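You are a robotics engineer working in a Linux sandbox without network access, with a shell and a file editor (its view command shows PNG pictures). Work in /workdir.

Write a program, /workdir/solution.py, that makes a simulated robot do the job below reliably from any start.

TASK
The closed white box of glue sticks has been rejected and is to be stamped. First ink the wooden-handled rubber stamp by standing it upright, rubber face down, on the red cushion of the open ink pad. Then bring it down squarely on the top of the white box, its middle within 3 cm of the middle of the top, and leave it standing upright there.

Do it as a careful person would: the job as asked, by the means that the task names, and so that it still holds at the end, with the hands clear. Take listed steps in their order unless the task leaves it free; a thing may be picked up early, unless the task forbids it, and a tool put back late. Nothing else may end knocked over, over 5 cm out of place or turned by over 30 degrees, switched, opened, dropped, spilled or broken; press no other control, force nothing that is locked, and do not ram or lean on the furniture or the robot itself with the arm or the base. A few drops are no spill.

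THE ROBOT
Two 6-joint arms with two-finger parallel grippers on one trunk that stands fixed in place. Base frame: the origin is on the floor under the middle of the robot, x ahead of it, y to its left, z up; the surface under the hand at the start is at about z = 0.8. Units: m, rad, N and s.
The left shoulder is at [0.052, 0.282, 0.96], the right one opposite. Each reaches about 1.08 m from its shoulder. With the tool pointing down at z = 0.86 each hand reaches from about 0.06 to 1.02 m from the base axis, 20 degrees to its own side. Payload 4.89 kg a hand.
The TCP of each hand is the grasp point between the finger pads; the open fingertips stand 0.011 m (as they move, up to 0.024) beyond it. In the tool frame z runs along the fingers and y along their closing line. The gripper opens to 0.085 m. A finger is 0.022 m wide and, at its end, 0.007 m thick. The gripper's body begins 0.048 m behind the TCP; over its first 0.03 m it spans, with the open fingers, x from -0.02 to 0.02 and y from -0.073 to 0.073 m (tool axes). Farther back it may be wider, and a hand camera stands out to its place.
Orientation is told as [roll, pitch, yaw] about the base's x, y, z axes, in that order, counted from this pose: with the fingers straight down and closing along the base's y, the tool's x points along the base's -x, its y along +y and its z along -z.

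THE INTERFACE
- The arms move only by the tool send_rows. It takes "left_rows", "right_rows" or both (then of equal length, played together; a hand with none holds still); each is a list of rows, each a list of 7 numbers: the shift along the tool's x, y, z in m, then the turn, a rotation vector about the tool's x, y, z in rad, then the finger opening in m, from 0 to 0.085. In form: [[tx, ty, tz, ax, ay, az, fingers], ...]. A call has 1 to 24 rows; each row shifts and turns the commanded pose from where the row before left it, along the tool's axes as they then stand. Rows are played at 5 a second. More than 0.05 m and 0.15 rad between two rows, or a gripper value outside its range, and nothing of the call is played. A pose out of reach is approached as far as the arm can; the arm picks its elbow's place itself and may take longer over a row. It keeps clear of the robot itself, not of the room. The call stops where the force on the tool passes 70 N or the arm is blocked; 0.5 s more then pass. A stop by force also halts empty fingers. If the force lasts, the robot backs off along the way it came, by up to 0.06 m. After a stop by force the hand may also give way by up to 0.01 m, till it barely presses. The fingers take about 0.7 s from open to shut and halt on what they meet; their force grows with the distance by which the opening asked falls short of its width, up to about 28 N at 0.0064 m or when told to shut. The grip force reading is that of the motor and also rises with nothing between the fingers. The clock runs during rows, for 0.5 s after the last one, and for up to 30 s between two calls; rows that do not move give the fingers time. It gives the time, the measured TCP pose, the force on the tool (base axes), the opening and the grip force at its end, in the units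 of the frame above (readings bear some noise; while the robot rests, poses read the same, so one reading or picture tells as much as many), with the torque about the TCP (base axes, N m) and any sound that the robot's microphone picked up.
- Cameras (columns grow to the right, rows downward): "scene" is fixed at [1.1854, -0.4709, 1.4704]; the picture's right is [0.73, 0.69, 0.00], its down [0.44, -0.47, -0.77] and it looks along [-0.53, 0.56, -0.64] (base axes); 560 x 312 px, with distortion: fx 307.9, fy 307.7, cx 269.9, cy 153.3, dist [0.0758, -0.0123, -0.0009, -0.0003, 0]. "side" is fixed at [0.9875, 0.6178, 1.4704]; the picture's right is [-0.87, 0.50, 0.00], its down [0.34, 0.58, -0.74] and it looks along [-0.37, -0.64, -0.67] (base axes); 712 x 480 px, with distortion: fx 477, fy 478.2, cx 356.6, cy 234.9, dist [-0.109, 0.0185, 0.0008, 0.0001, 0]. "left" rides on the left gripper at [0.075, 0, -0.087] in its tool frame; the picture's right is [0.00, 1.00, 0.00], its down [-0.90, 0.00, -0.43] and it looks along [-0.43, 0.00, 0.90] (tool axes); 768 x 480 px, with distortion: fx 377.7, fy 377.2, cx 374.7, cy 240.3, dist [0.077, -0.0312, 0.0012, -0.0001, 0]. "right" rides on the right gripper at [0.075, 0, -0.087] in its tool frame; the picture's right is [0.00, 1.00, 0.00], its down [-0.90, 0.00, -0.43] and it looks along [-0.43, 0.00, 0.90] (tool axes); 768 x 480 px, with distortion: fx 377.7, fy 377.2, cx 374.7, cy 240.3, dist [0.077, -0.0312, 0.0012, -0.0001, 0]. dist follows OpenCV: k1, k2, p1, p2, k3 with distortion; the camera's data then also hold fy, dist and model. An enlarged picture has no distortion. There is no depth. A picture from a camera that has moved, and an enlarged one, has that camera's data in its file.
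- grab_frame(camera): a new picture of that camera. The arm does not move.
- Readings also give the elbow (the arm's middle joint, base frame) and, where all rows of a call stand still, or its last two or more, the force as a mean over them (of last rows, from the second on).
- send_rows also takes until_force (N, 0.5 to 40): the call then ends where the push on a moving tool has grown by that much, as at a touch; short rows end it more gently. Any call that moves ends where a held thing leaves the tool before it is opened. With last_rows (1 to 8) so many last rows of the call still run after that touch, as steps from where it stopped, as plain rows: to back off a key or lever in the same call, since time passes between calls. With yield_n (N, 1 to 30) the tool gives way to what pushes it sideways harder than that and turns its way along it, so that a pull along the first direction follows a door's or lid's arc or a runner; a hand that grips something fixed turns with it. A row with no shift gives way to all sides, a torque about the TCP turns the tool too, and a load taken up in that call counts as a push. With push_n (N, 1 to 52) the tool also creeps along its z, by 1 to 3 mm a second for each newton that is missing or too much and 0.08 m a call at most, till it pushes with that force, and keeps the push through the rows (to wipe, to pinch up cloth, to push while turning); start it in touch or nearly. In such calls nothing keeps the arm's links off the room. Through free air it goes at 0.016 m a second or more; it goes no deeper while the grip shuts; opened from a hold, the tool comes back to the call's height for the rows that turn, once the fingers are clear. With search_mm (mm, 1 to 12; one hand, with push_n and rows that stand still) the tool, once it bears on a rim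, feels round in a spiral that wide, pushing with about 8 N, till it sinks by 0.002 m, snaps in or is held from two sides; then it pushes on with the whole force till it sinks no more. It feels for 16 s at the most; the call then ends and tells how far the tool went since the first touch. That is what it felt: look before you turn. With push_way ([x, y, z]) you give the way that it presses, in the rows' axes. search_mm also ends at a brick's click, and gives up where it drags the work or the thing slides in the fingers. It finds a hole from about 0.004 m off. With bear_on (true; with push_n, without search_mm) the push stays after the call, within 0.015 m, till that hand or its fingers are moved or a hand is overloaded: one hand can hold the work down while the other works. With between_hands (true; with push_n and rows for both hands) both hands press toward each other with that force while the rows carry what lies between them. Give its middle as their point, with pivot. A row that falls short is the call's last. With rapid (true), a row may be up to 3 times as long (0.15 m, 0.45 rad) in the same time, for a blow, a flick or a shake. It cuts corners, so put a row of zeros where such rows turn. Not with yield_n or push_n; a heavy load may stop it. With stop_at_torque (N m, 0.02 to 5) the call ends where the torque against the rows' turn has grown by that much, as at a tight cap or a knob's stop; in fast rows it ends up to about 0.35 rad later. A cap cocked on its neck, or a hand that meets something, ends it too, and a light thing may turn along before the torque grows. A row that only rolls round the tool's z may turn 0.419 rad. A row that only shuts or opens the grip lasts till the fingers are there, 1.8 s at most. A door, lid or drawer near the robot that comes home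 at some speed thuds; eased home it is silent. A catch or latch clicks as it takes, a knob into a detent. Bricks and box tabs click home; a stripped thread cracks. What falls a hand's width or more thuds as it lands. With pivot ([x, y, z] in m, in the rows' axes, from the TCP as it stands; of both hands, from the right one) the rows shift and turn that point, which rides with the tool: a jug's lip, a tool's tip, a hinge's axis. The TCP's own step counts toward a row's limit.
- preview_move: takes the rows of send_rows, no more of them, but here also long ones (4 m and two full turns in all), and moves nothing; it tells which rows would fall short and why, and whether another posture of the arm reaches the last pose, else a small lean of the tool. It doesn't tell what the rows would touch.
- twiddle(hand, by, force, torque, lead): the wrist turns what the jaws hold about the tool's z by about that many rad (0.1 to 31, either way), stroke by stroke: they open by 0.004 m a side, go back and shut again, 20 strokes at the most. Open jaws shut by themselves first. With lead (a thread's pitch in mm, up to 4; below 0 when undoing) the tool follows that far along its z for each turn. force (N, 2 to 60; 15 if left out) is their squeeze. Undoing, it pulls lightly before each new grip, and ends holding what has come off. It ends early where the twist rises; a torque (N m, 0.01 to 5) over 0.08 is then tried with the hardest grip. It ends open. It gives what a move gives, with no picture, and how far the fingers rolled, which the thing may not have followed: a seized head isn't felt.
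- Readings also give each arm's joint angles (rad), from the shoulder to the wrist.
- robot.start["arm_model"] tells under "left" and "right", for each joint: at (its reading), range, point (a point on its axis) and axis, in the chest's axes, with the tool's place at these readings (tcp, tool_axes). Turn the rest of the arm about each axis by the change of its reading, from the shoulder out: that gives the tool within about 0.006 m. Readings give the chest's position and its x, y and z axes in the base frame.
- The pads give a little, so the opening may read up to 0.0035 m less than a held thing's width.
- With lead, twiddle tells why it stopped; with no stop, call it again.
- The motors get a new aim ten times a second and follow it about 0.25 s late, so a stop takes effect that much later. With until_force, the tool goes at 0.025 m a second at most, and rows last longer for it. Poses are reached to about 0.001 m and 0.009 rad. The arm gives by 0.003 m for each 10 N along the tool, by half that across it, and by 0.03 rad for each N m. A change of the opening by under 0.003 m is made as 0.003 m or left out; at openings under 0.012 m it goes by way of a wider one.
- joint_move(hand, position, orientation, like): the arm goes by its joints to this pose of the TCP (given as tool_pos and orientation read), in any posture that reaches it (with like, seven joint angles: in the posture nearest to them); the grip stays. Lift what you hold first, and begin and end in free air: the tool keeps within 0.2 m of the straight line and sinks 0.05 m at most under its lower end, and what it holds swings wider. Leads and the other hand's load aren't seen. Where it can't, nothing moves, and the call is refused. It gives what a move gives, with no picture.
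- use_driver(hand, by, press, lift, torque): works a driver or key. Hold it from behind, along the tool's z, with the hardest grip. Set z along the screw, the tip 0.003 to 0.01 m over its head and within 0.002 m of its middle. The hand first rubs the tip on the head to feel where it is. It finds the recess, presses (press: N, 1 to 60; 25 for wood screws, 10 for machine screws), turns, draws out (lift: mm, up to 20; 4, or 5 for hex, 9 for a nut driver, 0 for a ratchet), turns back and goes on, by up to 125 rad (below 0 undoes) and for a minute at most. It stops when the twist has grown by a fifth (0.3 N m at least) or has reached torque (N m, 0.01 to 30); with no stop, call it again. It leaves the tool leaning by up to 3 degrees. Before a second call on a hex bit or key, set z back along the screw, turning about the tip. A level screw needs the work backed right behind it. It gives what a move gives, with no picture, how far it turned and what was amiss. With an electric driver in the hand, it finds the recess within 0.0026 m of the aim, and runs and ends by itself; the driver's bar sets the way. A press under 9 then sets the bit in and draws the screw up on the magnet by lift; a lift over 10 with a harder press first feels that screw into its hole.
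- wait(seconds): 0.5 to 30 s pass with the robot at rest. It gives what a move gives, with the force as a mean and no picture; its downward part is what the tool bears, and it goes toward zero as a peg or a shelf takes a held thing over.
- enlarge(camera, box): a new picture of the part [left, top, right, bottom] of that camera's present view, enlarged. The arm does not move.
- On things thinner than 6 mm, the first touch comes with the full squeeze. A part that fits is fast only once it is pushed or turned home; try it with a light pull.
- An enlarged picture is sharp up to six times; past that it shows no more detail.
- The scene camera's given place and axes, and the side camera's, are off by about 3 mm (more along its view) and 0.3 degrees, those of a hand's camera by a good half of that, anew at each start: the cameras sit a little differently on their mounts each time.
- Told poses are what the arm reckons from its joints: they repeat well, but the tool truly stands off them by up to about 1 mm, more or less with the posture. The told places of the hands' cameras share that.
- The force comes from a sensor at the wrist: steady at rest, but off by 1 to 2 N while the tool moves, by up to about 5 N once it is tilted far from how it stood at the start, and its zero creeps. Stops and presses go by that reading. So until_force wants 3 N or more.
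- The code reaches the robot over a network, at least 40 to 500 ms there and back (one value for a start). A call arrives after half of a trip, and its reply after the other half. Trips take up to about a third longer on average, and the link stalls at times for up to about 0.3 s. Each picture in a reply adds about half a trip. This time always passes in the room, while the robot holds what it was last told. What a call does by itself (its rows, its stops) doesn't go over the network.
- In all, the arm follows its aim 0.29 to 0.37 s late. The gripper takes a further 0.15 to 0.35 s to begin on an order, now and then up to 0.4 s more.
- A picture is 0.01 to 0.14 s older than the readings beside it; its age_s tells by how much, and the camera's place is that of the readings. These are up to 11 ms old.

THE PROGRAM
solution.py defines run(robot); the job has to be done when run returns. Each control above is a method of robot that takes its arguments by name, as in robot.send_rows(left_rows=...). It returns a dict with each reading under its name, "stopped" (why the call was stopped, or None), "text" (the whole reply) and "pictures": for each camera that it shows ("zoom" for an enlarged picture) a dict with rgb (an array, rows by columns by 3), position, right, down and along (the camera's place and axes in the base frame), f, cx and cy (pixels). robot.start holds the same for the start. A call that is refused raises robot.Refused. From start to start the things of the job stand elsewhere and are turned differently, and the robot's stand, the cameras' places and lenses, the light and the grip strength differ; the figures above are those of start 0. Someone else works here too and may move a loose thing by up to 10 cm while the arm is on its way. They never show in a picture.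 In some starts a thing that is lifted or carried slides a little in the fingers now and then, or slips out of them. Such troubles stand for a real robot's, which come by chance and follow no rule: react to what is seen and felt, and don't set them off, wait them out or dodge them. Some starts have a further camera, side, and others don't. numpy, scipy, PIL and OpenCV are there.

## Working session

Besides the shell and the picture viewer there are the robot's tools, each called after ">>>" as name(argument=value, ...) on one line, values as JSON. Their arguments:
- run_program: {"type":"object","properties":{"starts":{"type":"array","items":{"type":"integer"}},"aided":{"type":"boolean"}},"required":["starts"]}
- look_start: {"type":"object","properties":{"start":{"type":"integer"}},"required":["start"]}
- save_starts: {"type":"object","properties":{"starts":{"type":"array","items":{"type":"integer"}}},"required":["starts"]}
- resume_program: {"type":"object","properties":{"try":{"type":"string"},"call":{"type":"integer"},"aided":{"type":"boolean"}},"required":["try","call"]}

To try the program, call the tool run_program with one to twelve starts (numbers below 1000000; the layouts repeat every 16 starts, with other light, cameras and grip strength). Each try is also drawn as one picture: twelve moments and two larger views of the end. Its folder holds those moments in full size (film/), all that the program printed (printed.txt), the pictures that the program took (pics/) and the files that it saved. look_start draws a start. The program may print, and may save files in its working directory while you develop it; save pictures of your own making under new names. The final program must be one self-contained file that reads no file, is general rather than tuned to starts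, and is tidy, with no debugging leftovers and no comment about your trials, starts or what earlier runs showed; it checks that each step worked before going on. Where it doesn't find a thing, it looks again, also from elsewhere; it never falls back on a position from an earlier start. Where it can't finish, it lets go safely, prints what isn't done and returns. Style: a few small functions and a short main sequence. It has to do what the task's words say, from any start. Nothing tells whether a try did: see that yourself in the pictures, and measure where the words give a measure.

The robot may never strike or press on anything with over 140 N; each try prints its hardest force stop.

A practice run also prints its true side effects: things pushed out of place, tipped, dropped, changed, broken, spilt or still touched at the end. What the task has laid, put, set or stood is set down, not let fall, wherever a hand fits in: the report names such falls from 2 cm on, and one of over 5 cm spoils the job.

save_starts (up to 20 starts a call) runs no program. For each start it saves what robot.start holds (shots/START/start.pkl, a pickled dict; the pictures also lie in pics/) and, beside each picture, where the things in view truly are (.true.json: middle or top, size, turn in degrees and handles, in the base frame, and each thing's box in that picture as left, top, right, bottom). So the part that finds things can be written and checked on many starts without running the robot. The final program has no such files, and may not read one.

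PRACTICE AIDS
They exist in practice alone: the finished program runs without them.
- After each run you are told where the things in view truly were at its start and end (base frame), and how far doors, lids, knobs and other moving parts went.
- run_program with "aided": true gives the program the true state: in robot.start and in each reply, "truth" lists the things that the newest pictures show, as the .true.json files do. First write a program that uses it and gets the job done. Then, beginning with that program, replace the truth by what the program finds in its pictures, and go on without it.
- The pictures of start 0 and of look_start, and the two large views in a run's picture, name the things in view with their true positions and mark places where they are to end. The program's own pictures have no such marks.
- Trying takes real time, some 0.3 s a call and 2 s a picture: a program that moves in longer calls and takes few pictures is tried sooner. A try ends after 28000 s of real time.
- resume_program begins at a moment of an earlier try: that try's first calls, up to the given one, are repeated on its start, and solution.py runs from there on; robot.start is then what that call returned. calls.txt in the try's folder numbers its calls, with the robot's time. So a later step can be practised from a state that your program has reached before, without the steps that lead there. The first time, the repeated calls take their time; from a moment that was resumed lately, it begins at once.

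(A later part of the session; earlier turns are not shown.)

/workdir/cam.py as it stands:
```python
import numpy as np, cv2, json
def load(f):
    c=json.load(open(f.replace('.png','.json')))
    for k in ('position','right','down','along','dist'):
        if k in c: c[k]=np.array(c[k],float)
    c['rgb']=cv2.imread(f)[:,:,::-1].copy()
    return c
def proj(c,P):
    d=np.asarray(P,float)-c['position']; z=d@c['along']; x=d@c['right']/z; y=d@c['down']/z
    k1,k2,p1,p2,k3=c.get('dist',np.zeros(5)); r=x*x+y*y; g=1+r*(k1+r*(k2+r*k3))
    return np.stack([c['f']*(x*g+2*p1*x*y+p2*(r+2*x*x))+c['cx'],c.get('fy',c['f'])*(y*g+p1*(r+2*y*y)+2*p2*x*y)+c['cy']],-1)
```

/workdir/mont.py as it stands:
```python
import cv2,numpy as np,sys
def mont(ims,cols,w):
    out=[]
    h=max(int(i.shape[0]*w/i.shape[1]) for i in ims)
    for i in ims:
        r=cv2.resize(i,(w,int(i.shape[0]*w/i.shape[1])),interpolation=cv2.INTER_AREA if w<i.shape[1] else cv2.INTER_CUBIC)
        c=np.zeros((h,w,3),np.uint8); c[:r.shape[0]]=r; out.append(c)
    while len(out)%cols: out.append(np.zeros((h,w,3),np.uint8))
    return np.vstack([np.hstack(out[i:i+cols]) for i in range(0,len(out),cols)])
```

View /workdir/v/a.png

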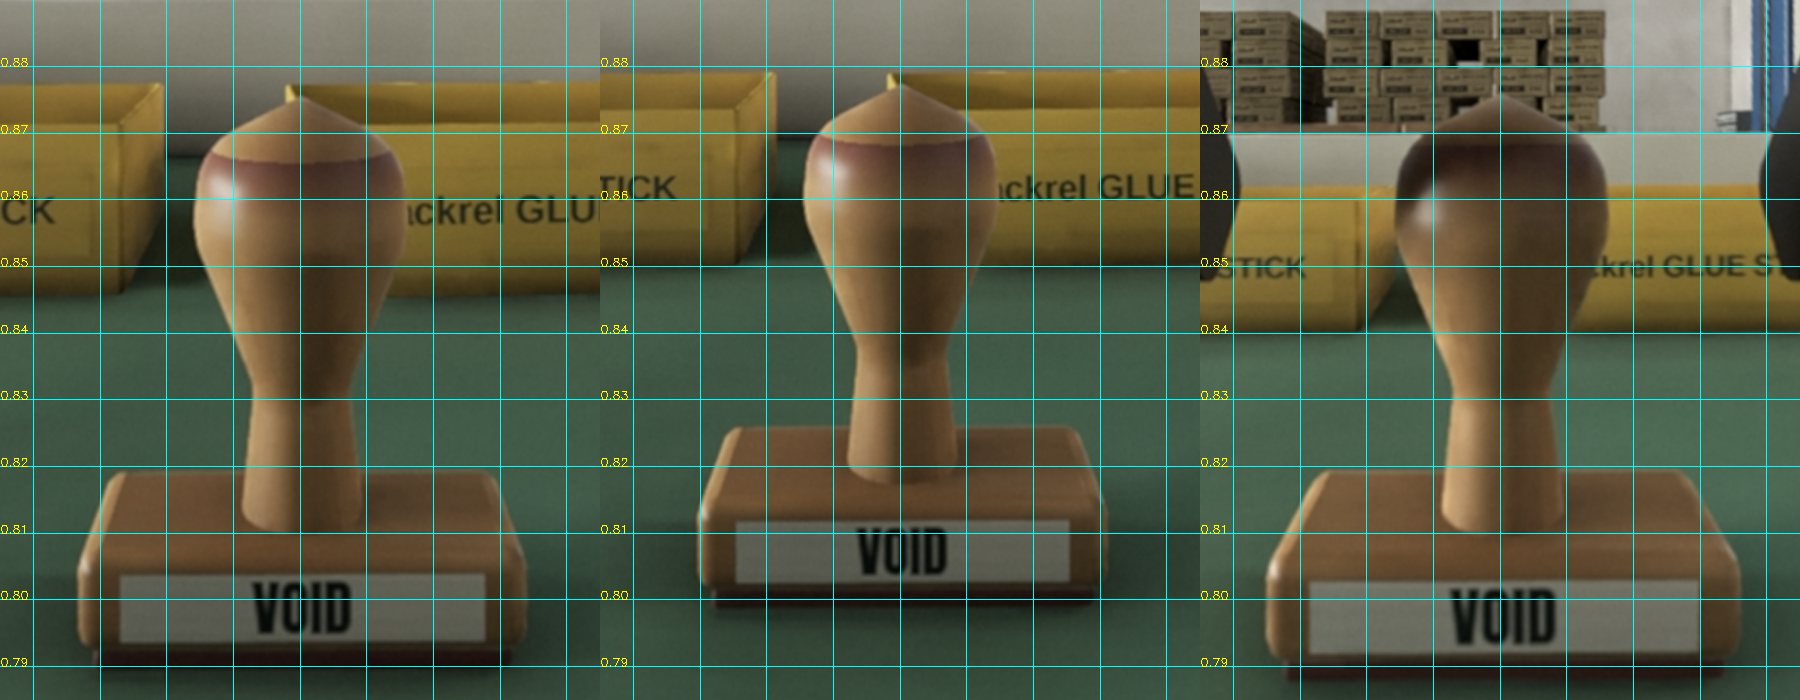

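View /workdir/runs/002_start0/pics/012_zoom.png

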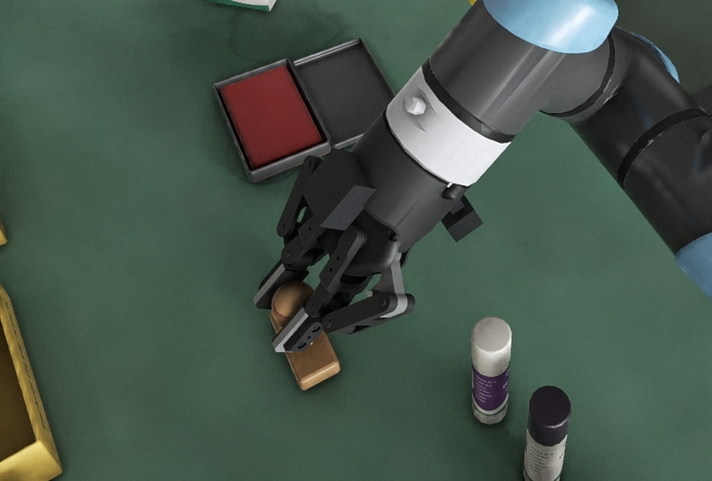

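>>> save_starts(starts=[16,17,18,19,20,21,22,23,24,25,26,27,28,29,30,31,32,33,34,35])

```text
shots/16: start.pkl, pics/000_scene.true.json, pics/000_right.true.json, pics/000_left.true.json, pics/000_side.true.json
shots/17: start.pkl, pics/000_scene.true.json, pics/000_right.true.json, pics/000_left.true.json, pics/000_side.true.json
shots/18: start.pkl, pics/000_scene.true.json, pics/000_right.true.json, pics/000_left.true.json, pics/000_side.true.json
shots/19: start.pkl, pics/000_scene.true.json, pics/000_right.true.json, pics/000_left.true.json, pics/000_side.true.json
shots/20: start.pkl, pics/000_scene.true.json, pics/000_right.true.json, pics/000_left.true.json, pics/000_side.true.json
shots/21: start.pkl, pics/000_scene.true.json, pics/000_right.true.json, pics/000_left.true.json, pics/000_side.true.json
shots/22: start.pkl, pics/000_scene.true.json, pics/000_right.true.json, pics/000_left.true.json, pics/000_side.true.json
shots/23: start.pkl, pics/000_scene.true.json, pics/000_right.true.json, pics/000_left.true.json, pics/000_side.true.json
shots/24: start.pkl, pics/000_scene.true.json, pics/000_right.true.json, pics/000_left.true.json, pics/000_side.true.json
shots/25: start.pkl, pics/000_scene.true.json, pics/000_right.true.json, pics/000_left.true.json, pics/000_side.true.json
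shots/26: start.pkl, pics/000_scene.true.json, pics/000_right.true.json, pics/000_left.true.json, pics/000_side.true.json
shots/27: start.pkl, pics/000_scene.true.json, pics/000_right.true.json, pics/000_left.true.json, pics/000_side.true.json
shots/28: start.pkl, pics/000_scene.true.json, pics/000_right.true.json, pics/000_left.true.json, pics/000_side.true.json
shots/29: start.pkl, pics/000_scene.true.json, pics/000_right.true.json, pics/000_left.true.json, pics/000_side.true.json
shots/30: start.pkl, pics/000_scene.true.json, pics/000_right.true.json, pics/000_left.true.json, pics/000_side.true.json
shots/31: start.pkl, pics/000_scene.true.json, pics/000_right.true.json, pics/000_left.true.json, pics/000_side.true.json
shots/32: start.pkl, pics/000_scene.true.json, pics/000_right.true.json, pics/000_left.true.json, pics/000_side.true.json
shots/33: start.pkl, pics/000_scene.true.json, pics/000_right.true.json, pics/000_left.true.json, pics/000_side.true.json
shots/34: start.pkl, pics/000_scene.true.json, pics/000_right.true.json, pics/000_left.true.json, pics/000_side.true.json
shots/35: start.pkl, pics/000_scene.true.json, pics/000_right.true.json, pics/000_left.true.json, pics/000_side.true.json
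```

>>> save_starts(starts=[100036,100037,100038,100039,100040,100041,100042,100043,100044,100045,100046,100047,100048,100049,100050,100051,100052,100053,100054,100055])

```text
shots/100036: start.pkl, pics/000_scene.true.json, pics/000_right.true.json, pics/000_left.true.json, pics/000_side.true.json
shots/100037: start.pkl, pics/000_scene.true.json, pics/000_right.true.json, pics/000_left.true.json, pics/000_side.true.json
shots/100038: start.pkl, pics/000_scene.true.json, pics/000_right.true.json, pics/000_left.true.json, pics/000_side.true.json
shots/100039: start.pkl, pics/000_scene.true.json, pics/000_right.true.json, pics/000_left.true.json, pics/000_side.true.json
shots/100040: start.pkl, pics/000_scene.true.json, pics/000_right.true.json, pics/000_left.true.json, pics/000_side.true.json
shots/100041: start.pkl, pics/000_scene.true.json, pics/000_right.true.json, pics/000_left.true.json, pics/000_side.true.json
shots/100042: start.pkl, pics/000_scene.true.json, pics/000_right.true.json, pics/000_left.true.json, pics/000_side.true.json
shots/100043: start.pkl, pics/000_scene.true.json, pics/000_right.true.json, pics/000_left.true.json, pics/000_side.true.json
shots/100044: start.pkl, pics/000_scene.true.json, pics/000_right.true.json, pics/000_left.true.json, pics/000_side.true.json
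shots/100045: start.pkl, pics/000_scene.true.json, pics/000_right.true.json, pics/000_left.true.json, pics/000_side.true.json
shots/100046: start.pkl, pics/000_scene.true.json, pics/000_right.true.json, pics/000_left.true.json, pics/000_side.true.json
shots/100047: start.pkl, pics/000_scene.true.json, pics/000_right.true.json, pics/000_left.true.json, pics/000_side.true.json
shots/100048: start.pkl, pics/000_scene.true.json, pics/000_right.true.json, pics/000_left.true.json, pics/000_side.true.json
shots/100049: start.pkl, pics/000_scene.true.json, pics/000_right.true.json, pics/000_left.true.json, pics/000_side.true.json
shots/100050: start.pkl, pics/000_scene.true.json, pics/000_right.true.json, pics/000_left.true.json, pics/000_side.true.json
shots/100051: start.pkl, pics/000_scene.true.json, pics/000_right.true.json, pics/000_left.true.json, pics/000_side.true.json
shots/100052: start.pkl, pics/000_scene.true.json, pics/000_right.true.json, pics/000_left.true.json, pics/000_side.true.json
shots/100053: start.pkl, pics/000_scene.true.json, pics/000_right.true.json, pics/000_left.true.json, pics/000_side.true.json
shots/100054: start.pkl, pics/000_scene.true.json, pics/000_right.true.json, pics/000_left.true.json, pics/000_side.true.json
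shots/100055: start.pkl, pics/000_scene.true.json, pics/000_right.true.json, pics/000_left.true.json, pics/000_side.true.json
```

```bash
cd /workdir; cat > data.py <<'E'
import pickle,json,glob,os,numpy as np
def starts(): return sorted(int(os.path.basename(d)) for d in glob.glob('shots/*'))
def start(s): return pickle.load(open(f'shots/{s}/start.pkl','rb'))
def truth(s):
    T={}
    for f in glob.glob(f'shots/{s}/pics/*.true.json'):
        for t in json.load(open(f))['things']:
            if t['name']=='rubber stamp': T['stamp']=(np.array(t['centre'][:2]+[t['foot_top_z'][0]]),np.radians(t['yaw']))
            if t['name']=='despatch pad': T['pad']=(np.array(t['top']),np.radians(t['yaw']))
            if t['name']=='inner box' and t['centre'][1]>-0.35: T['box']=(np.array(t['centre'][:2]+[t['foot_top_z'][1]]),np.radians(t['yaw']))
    return T
E
python3 -c "
from data import *
from cam import *
from mont import *
rows=[]
for s in starts():
    d=start(s);T=truth(s)
    print(s,s%16,{k:(v[0].tolist(),round(np.degrees(v[1]))) for k,v in T.items()},[ (c,p['rgb'].shape[1],p['f'],p.get('model')) for c,p in d['pictures'].items()]) if s>15 and (s<20 or s>100050) else 0
    for cam in ('left','scene','side'):
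        c=d['pictures'].get(cam)
        if c is None: continue
        uv=proj(c,T['stamp'][0]+[0,0,0.035]); dist=np.linalg.norm(T['stamp'][0]-c['position']); r=int(0.075*c['f']/dist)
        if 0<uv[0]<c['rgb'].shape[1] and 0<uv[1]<c['rgb'].shape[0]-10:
            rows.append(cv2.resize(cv2.getRectSubPix(np.ascontiguousarray(c['rgb'][:,:,::-1]),(2*r,2*r),tuple(map(float,uv))),(110,110),interpolation=cv2.INTER_CUBIC))
cv2.imwrite('v/a.png',mont(rows,16,110))
print(set(p.get('model') for s in starts() for p in start(s)['pictures'].values()))
print(set((c,p['rgb'].shape) for s in starts() for c,p in start(s)['pictures'].items()))
print([round(start(s)['pictures']['left']['f']) for s in starts()])
"
```

```text
16 0 {'stamp': ([0.934, 0.272, 0.8], -90), 'pad': ([0.881, 0.063, 0.814], 88), 'box': ([0.845, -0.161, 0.86], -43)} [('scene', 560, 298.1, 'radial'), ('right', 768, 377.7, 'radial'), ('left', 768, 377.7, 'radial'), ('side', 712, 509.4, 'radial')]
17 1 {'stamp': ([0.744, 0.169, 0.8], -90), 'pad': ([0.78, -0.009, 0.814], 126), 'box': ([0.955, -0.083, 0.86], 16)} [('scene', 560, 339.6, 'radial'), ('right', 768, 377.7, 'radial'), ('left', 768, 377.7, 'radial'), ('side', 712, 592.4, 'radial')]
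18 2 {'stamp': ([0.792, 0.22, 0.8], -90), 'pad': ([0.946, 0.062, 0.814], -158), 'box': ([0.959, -0.158, 0.86], -6)} [('scene', 560, 334.4, 'radial'), ('right', 768, 377.7, 'radial'), ('left', 768, 377.7, 'radial'), ('side', 712, 576.1, 'radial')]
19 3 {'stamp': ([0.904, 0.096, 0.8], -90), 'pad': ([0.74, 0.05, 0.814], 146), 'box': ([0.913, -0.061, 0.86], 145)} [('scene', 560, 377.9, 'radial'), ('right', 768, 377.7, 'radial'), ('left', 768, 377.7, 'radial'), ('side', 712, 592.4, 'radial')]
100051 3 {'stamp': ([0.904, 0.096, 0.8], -90), 'pad': ([0.74, 0.05, 0.814], 146), 'box': ([0.913, -0.061, 0.86], 145)} [('scene', 560, 420.8, 'radial'), ('right', 768, 377.7, 'radial'), ('left', 768, 377.7, 'radial'), ('side', 712, 530.0, 'radial')]
100052 4 {'stamp': ([1.05, 0.133, 0.8], -90), 'pad': ([0.888, 0.096, 0.814], -62), 'box': ([0.969, -0.173, 0.86], 150)} [('scene', 560, 420.8, 'radial'), ('right', 768, 377.7, 'radial'), ('left', 768, 377.7, 'radial'), ('side', 712, 483.4, 'radial')]
100053 5 {'stamp': ([0.68, 0.107, 0.8], -90), 'pad': ([0.67, -0.101, 0.814], 10), 'box': ([0.832, -0.151, 0.86], 17)} [('scene', 560, 420.8, 'radial'), ('right', 768, 377.7, 'radial'), ('left', 768, 377.7, 'radial'), ('side', 712, 530.2, 'radial')]
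100054 6 {'stamp': ([1.026, 0.164, 0.8], -90), 'pad': ([0.873, 0.07, 0.814], -131), 'box': ([0.951, -0.172, 0.86], -157)} [('scene', 560, 270.8, 'radial'), ('right', 768, 377.7, 'radial'), ('left', 768, 377.7, 'radial'), ('side', 712, 545.8, 'radial')]
100055 7 {'stamp': ([0.761, 0.13, 0.8], -90), 'pad': ([0.829, -0.013, 0.814], 72), 'box': ([0.993, -0.112, 0.86], 3)} [('scene', 560, 420.8, 'radial'), ('right', 768, 377.7, 'radial'), ('left', 768, 377.7, 'radial'), ('side', 712, 592.4, 'radial')]
{'radial'}
{('scene', (312, 560, 3)), ('right', (480, 768, 3)), ('left', (480, 768, 3)), ('side', (480, 712, 3))}
[378, 378, 378, 378, 378, 378, 378, 378, 378, 378, 378, 378, 378, 378, 378, 378, 378, 378, 378, 378, 378, 378, 378, 378, 378, 378, 378, 378, 378, 378, 378, 378, 378, 378, 378, 378, 378, 378, 378, 378, 378, 378, 378, 378, 378, 378, 378, 378, 378, 378, 378, 378, 378, 378, 378, 378]
```

View /workdir/v/a.png

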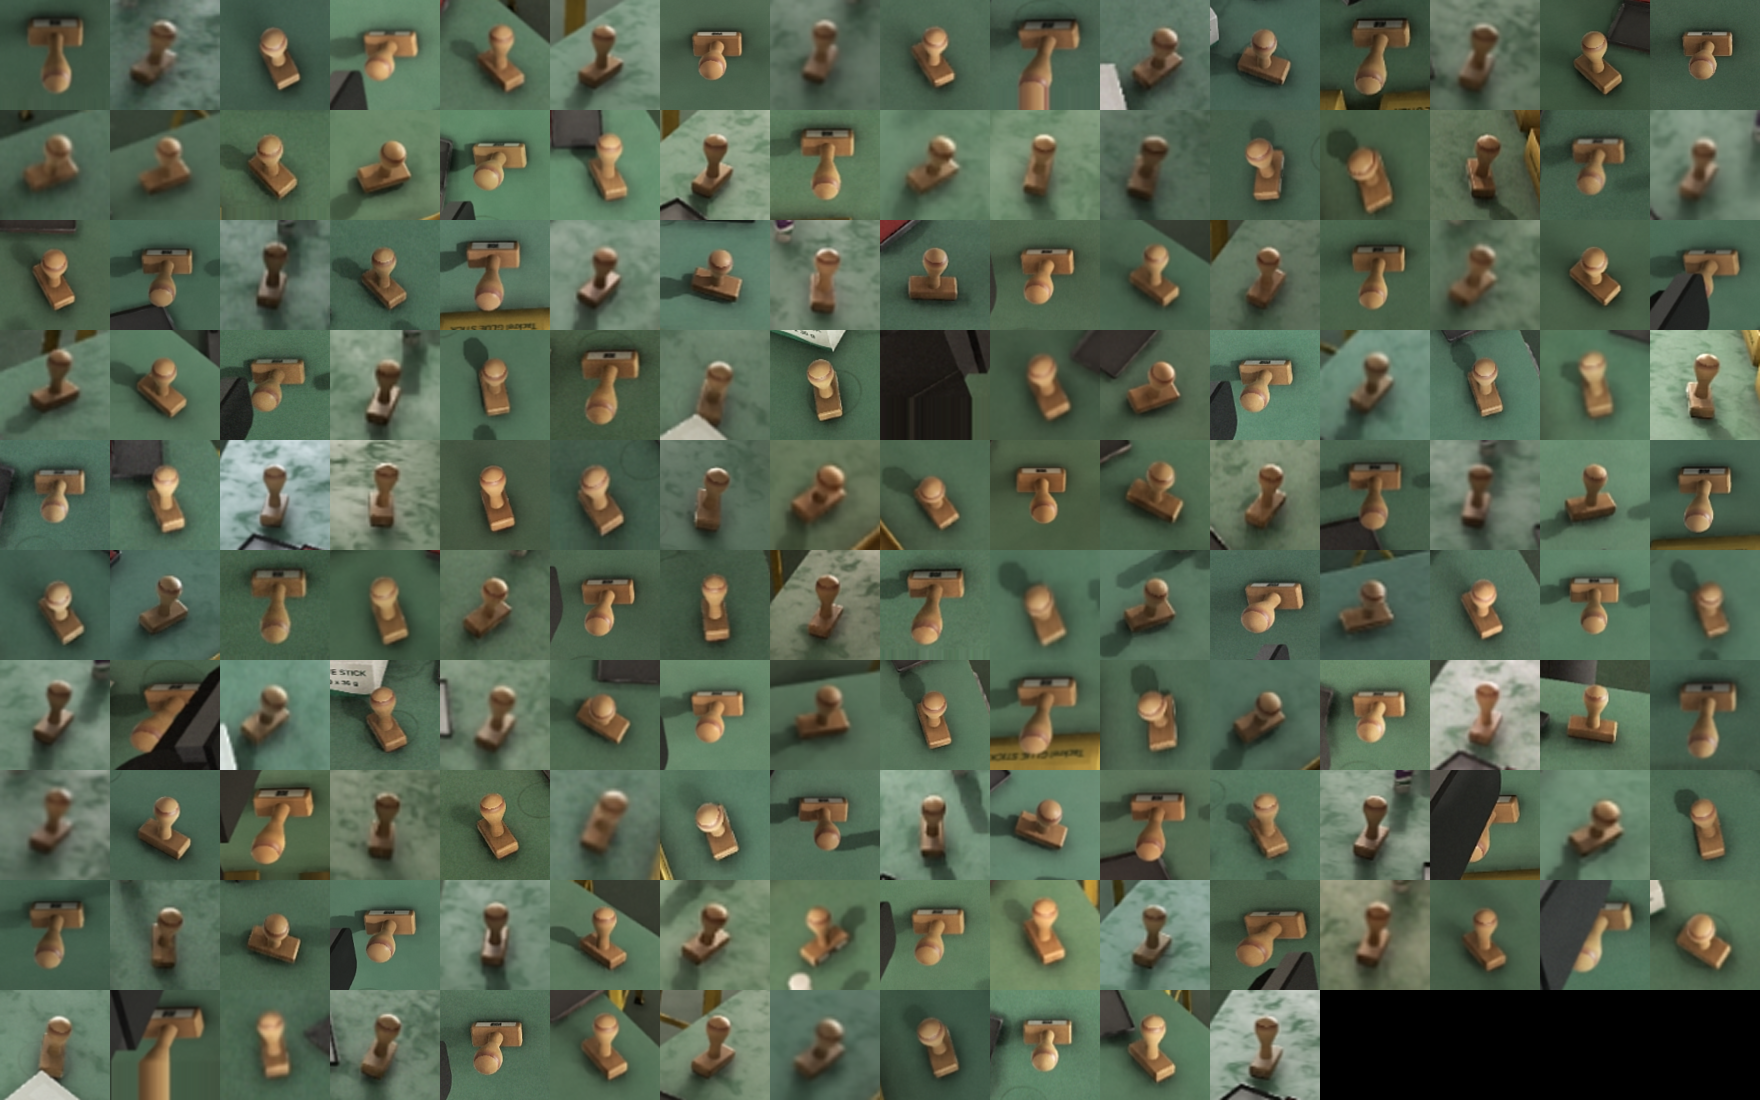

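```bash
cd /workdir; cat > stats.py <<'E'
from data import *
from cam import *
def samp(c,P):
    d=P-c['position']
    uv=proj(c,P); h,w=c['rgb'].shape[:2]
    ok=(uv[:,0]>2)&(uv[:,0]<w-3)&(uv[:,1]>2)&(uv[:,1]<h-3)&(d@c['along']>0.6*np.linalg.norm(d,axis=1))
    im=cv2.GaussianBlur(c['rgb'],(0,0),0.8)
    return im[uv[ok,1].round().astype(int),uv[ok,0].round().astype(int)].astype(float)
rng=np.random.default_rng(0)
def box(p,yaw,s,n=60):
    q=(rng.random((n,3))-0.5)*s; c,si=np.cos(yaw),np.sin(yaw)
    return p+q@np.array([[c,si,0],[-si,c,0],[0,0,1]])
cols={'wood':(60,130,230),'red':(0,0,255),'white':(255,255,255),'green':(0,200,0),'yellow':(0,230,230)}
ims=[]
for cams in (('left','right'),('scene','side')):
    im=np.zeros((800,900,3),np.uint8); st={k:[] for k in cols}
    for s in starts():
        d=start(s);T=truth(s)
        for cam in cams:
            c=d['pictures'][cam]; yaw=T['box'][1]
            P={'wood':np.vstack([box(T['stamp'][0]+[0,0,0.06],0,[.008,.008,.008],20),box(T['stamp'][0]+[0,0,0.017],T['stamp'][1],[.04,.012,0],20)]),'red':box(*T['pad'],[.07,.03,0]),'white':box(T['box'][0]-[0,0,0.02],yaw,[.11,.09,0.04]),'green':box(np.array([.9,0.05,.8]),0,[.3,.5,0],200),'yellow':box(np.array([1.17,0.0,.83]),0,[.07,.1,0.02])}
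            for k in ('green','yellow','white','red','wood'):
                v=samp(c,P[k])+4
                a=np.log(v[:,0]/v[:,1]); b=np.log(v[:,2]/v[:,1])
                keep=v.max(1)>60
                for x,y in zip(a[keep],b[keep]): cv2.circle(im,(int(300+x*400),int(200-y*400)),1,cols[k],-1)
                if keep.sum()>15: st[k].append([np.median(a[keep]),np.median(b[keep]),np.median(v[keep,1])])
    for x in np.arange(-0.6,1.5,0.2): cv2.line(im,(int(300+x*400),0),(int(300+x*400),800),(70,70,70)); cv2.putText(im,'%.1f'%x,(int(300+x*400),12),0,0.4,(255,255,255))
    for y in np.arange(-1.4,0.5,0.2): cv2.line(im,(0,int(200-y*400)),(900,int(200-y*400)),(70,70,70)); cv2.putText(im,'%.1f'%y,(0,int(200-y*400)),0,0.4,(255,255,255))
    ims.append(im)
    for k,v in st.items():
        if v: print(cams,k,len(v),np.percentile(v,[2,50,98],axis=0).T.round(2).tolist())
cv2.imwrite('v/a.png',np.hstack(ims))
E
python3 stats.py
```

```text
('left', 'right') wood 64 [[0.21, 0.31, 0.38], [-0.5, -0.41, -0.33], [54.78, 93.5, 146.48]]
('left', 'right') red 91 [[-0.0, 0.83, 1.05], [-0.15, -0.07, 0.01], [42.8, 60.0, 98.6]]
('left', 'right') white 72 [[-0.03, 0.02, 0.08], [-0.16, -0.07, -0.01], [127.88, 185.0, 219.74]]
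('left', 'right') green 111 [[-0.32, -0.26, -0.15], [-0.3, -0.23, -0.12], [92.0, 109.0, 136.4]]
('scene', 'side') wood 112 [[0.19, 0.28, 0.39], [-0.47, -0.38, -0.3], [54.22, 84.75, 176.85]]
('scene', 'side') red 112 [[0.72, 0.97, 1.12], [-0.15, -0.08, -0.0], [39.22, 51.0, 72.29]]
('scene', 'side') white 112 [[-0.03, 0.02, 0.09], [-0.13, -0.07, -0.01], [165.94, 191.25, 226.78]]
('scene', 'side') green 112 [[-0.31, -0.24, -0.07], [-0.28, -0.2, -0.1], [92.22, 114.0, 156.78]]
('scene', 'side') yellow 101 [[0.06, 0.25, 0.33], [-0.87, -0.75, -0.43], [70.0, 90.0, 145.0]]
```

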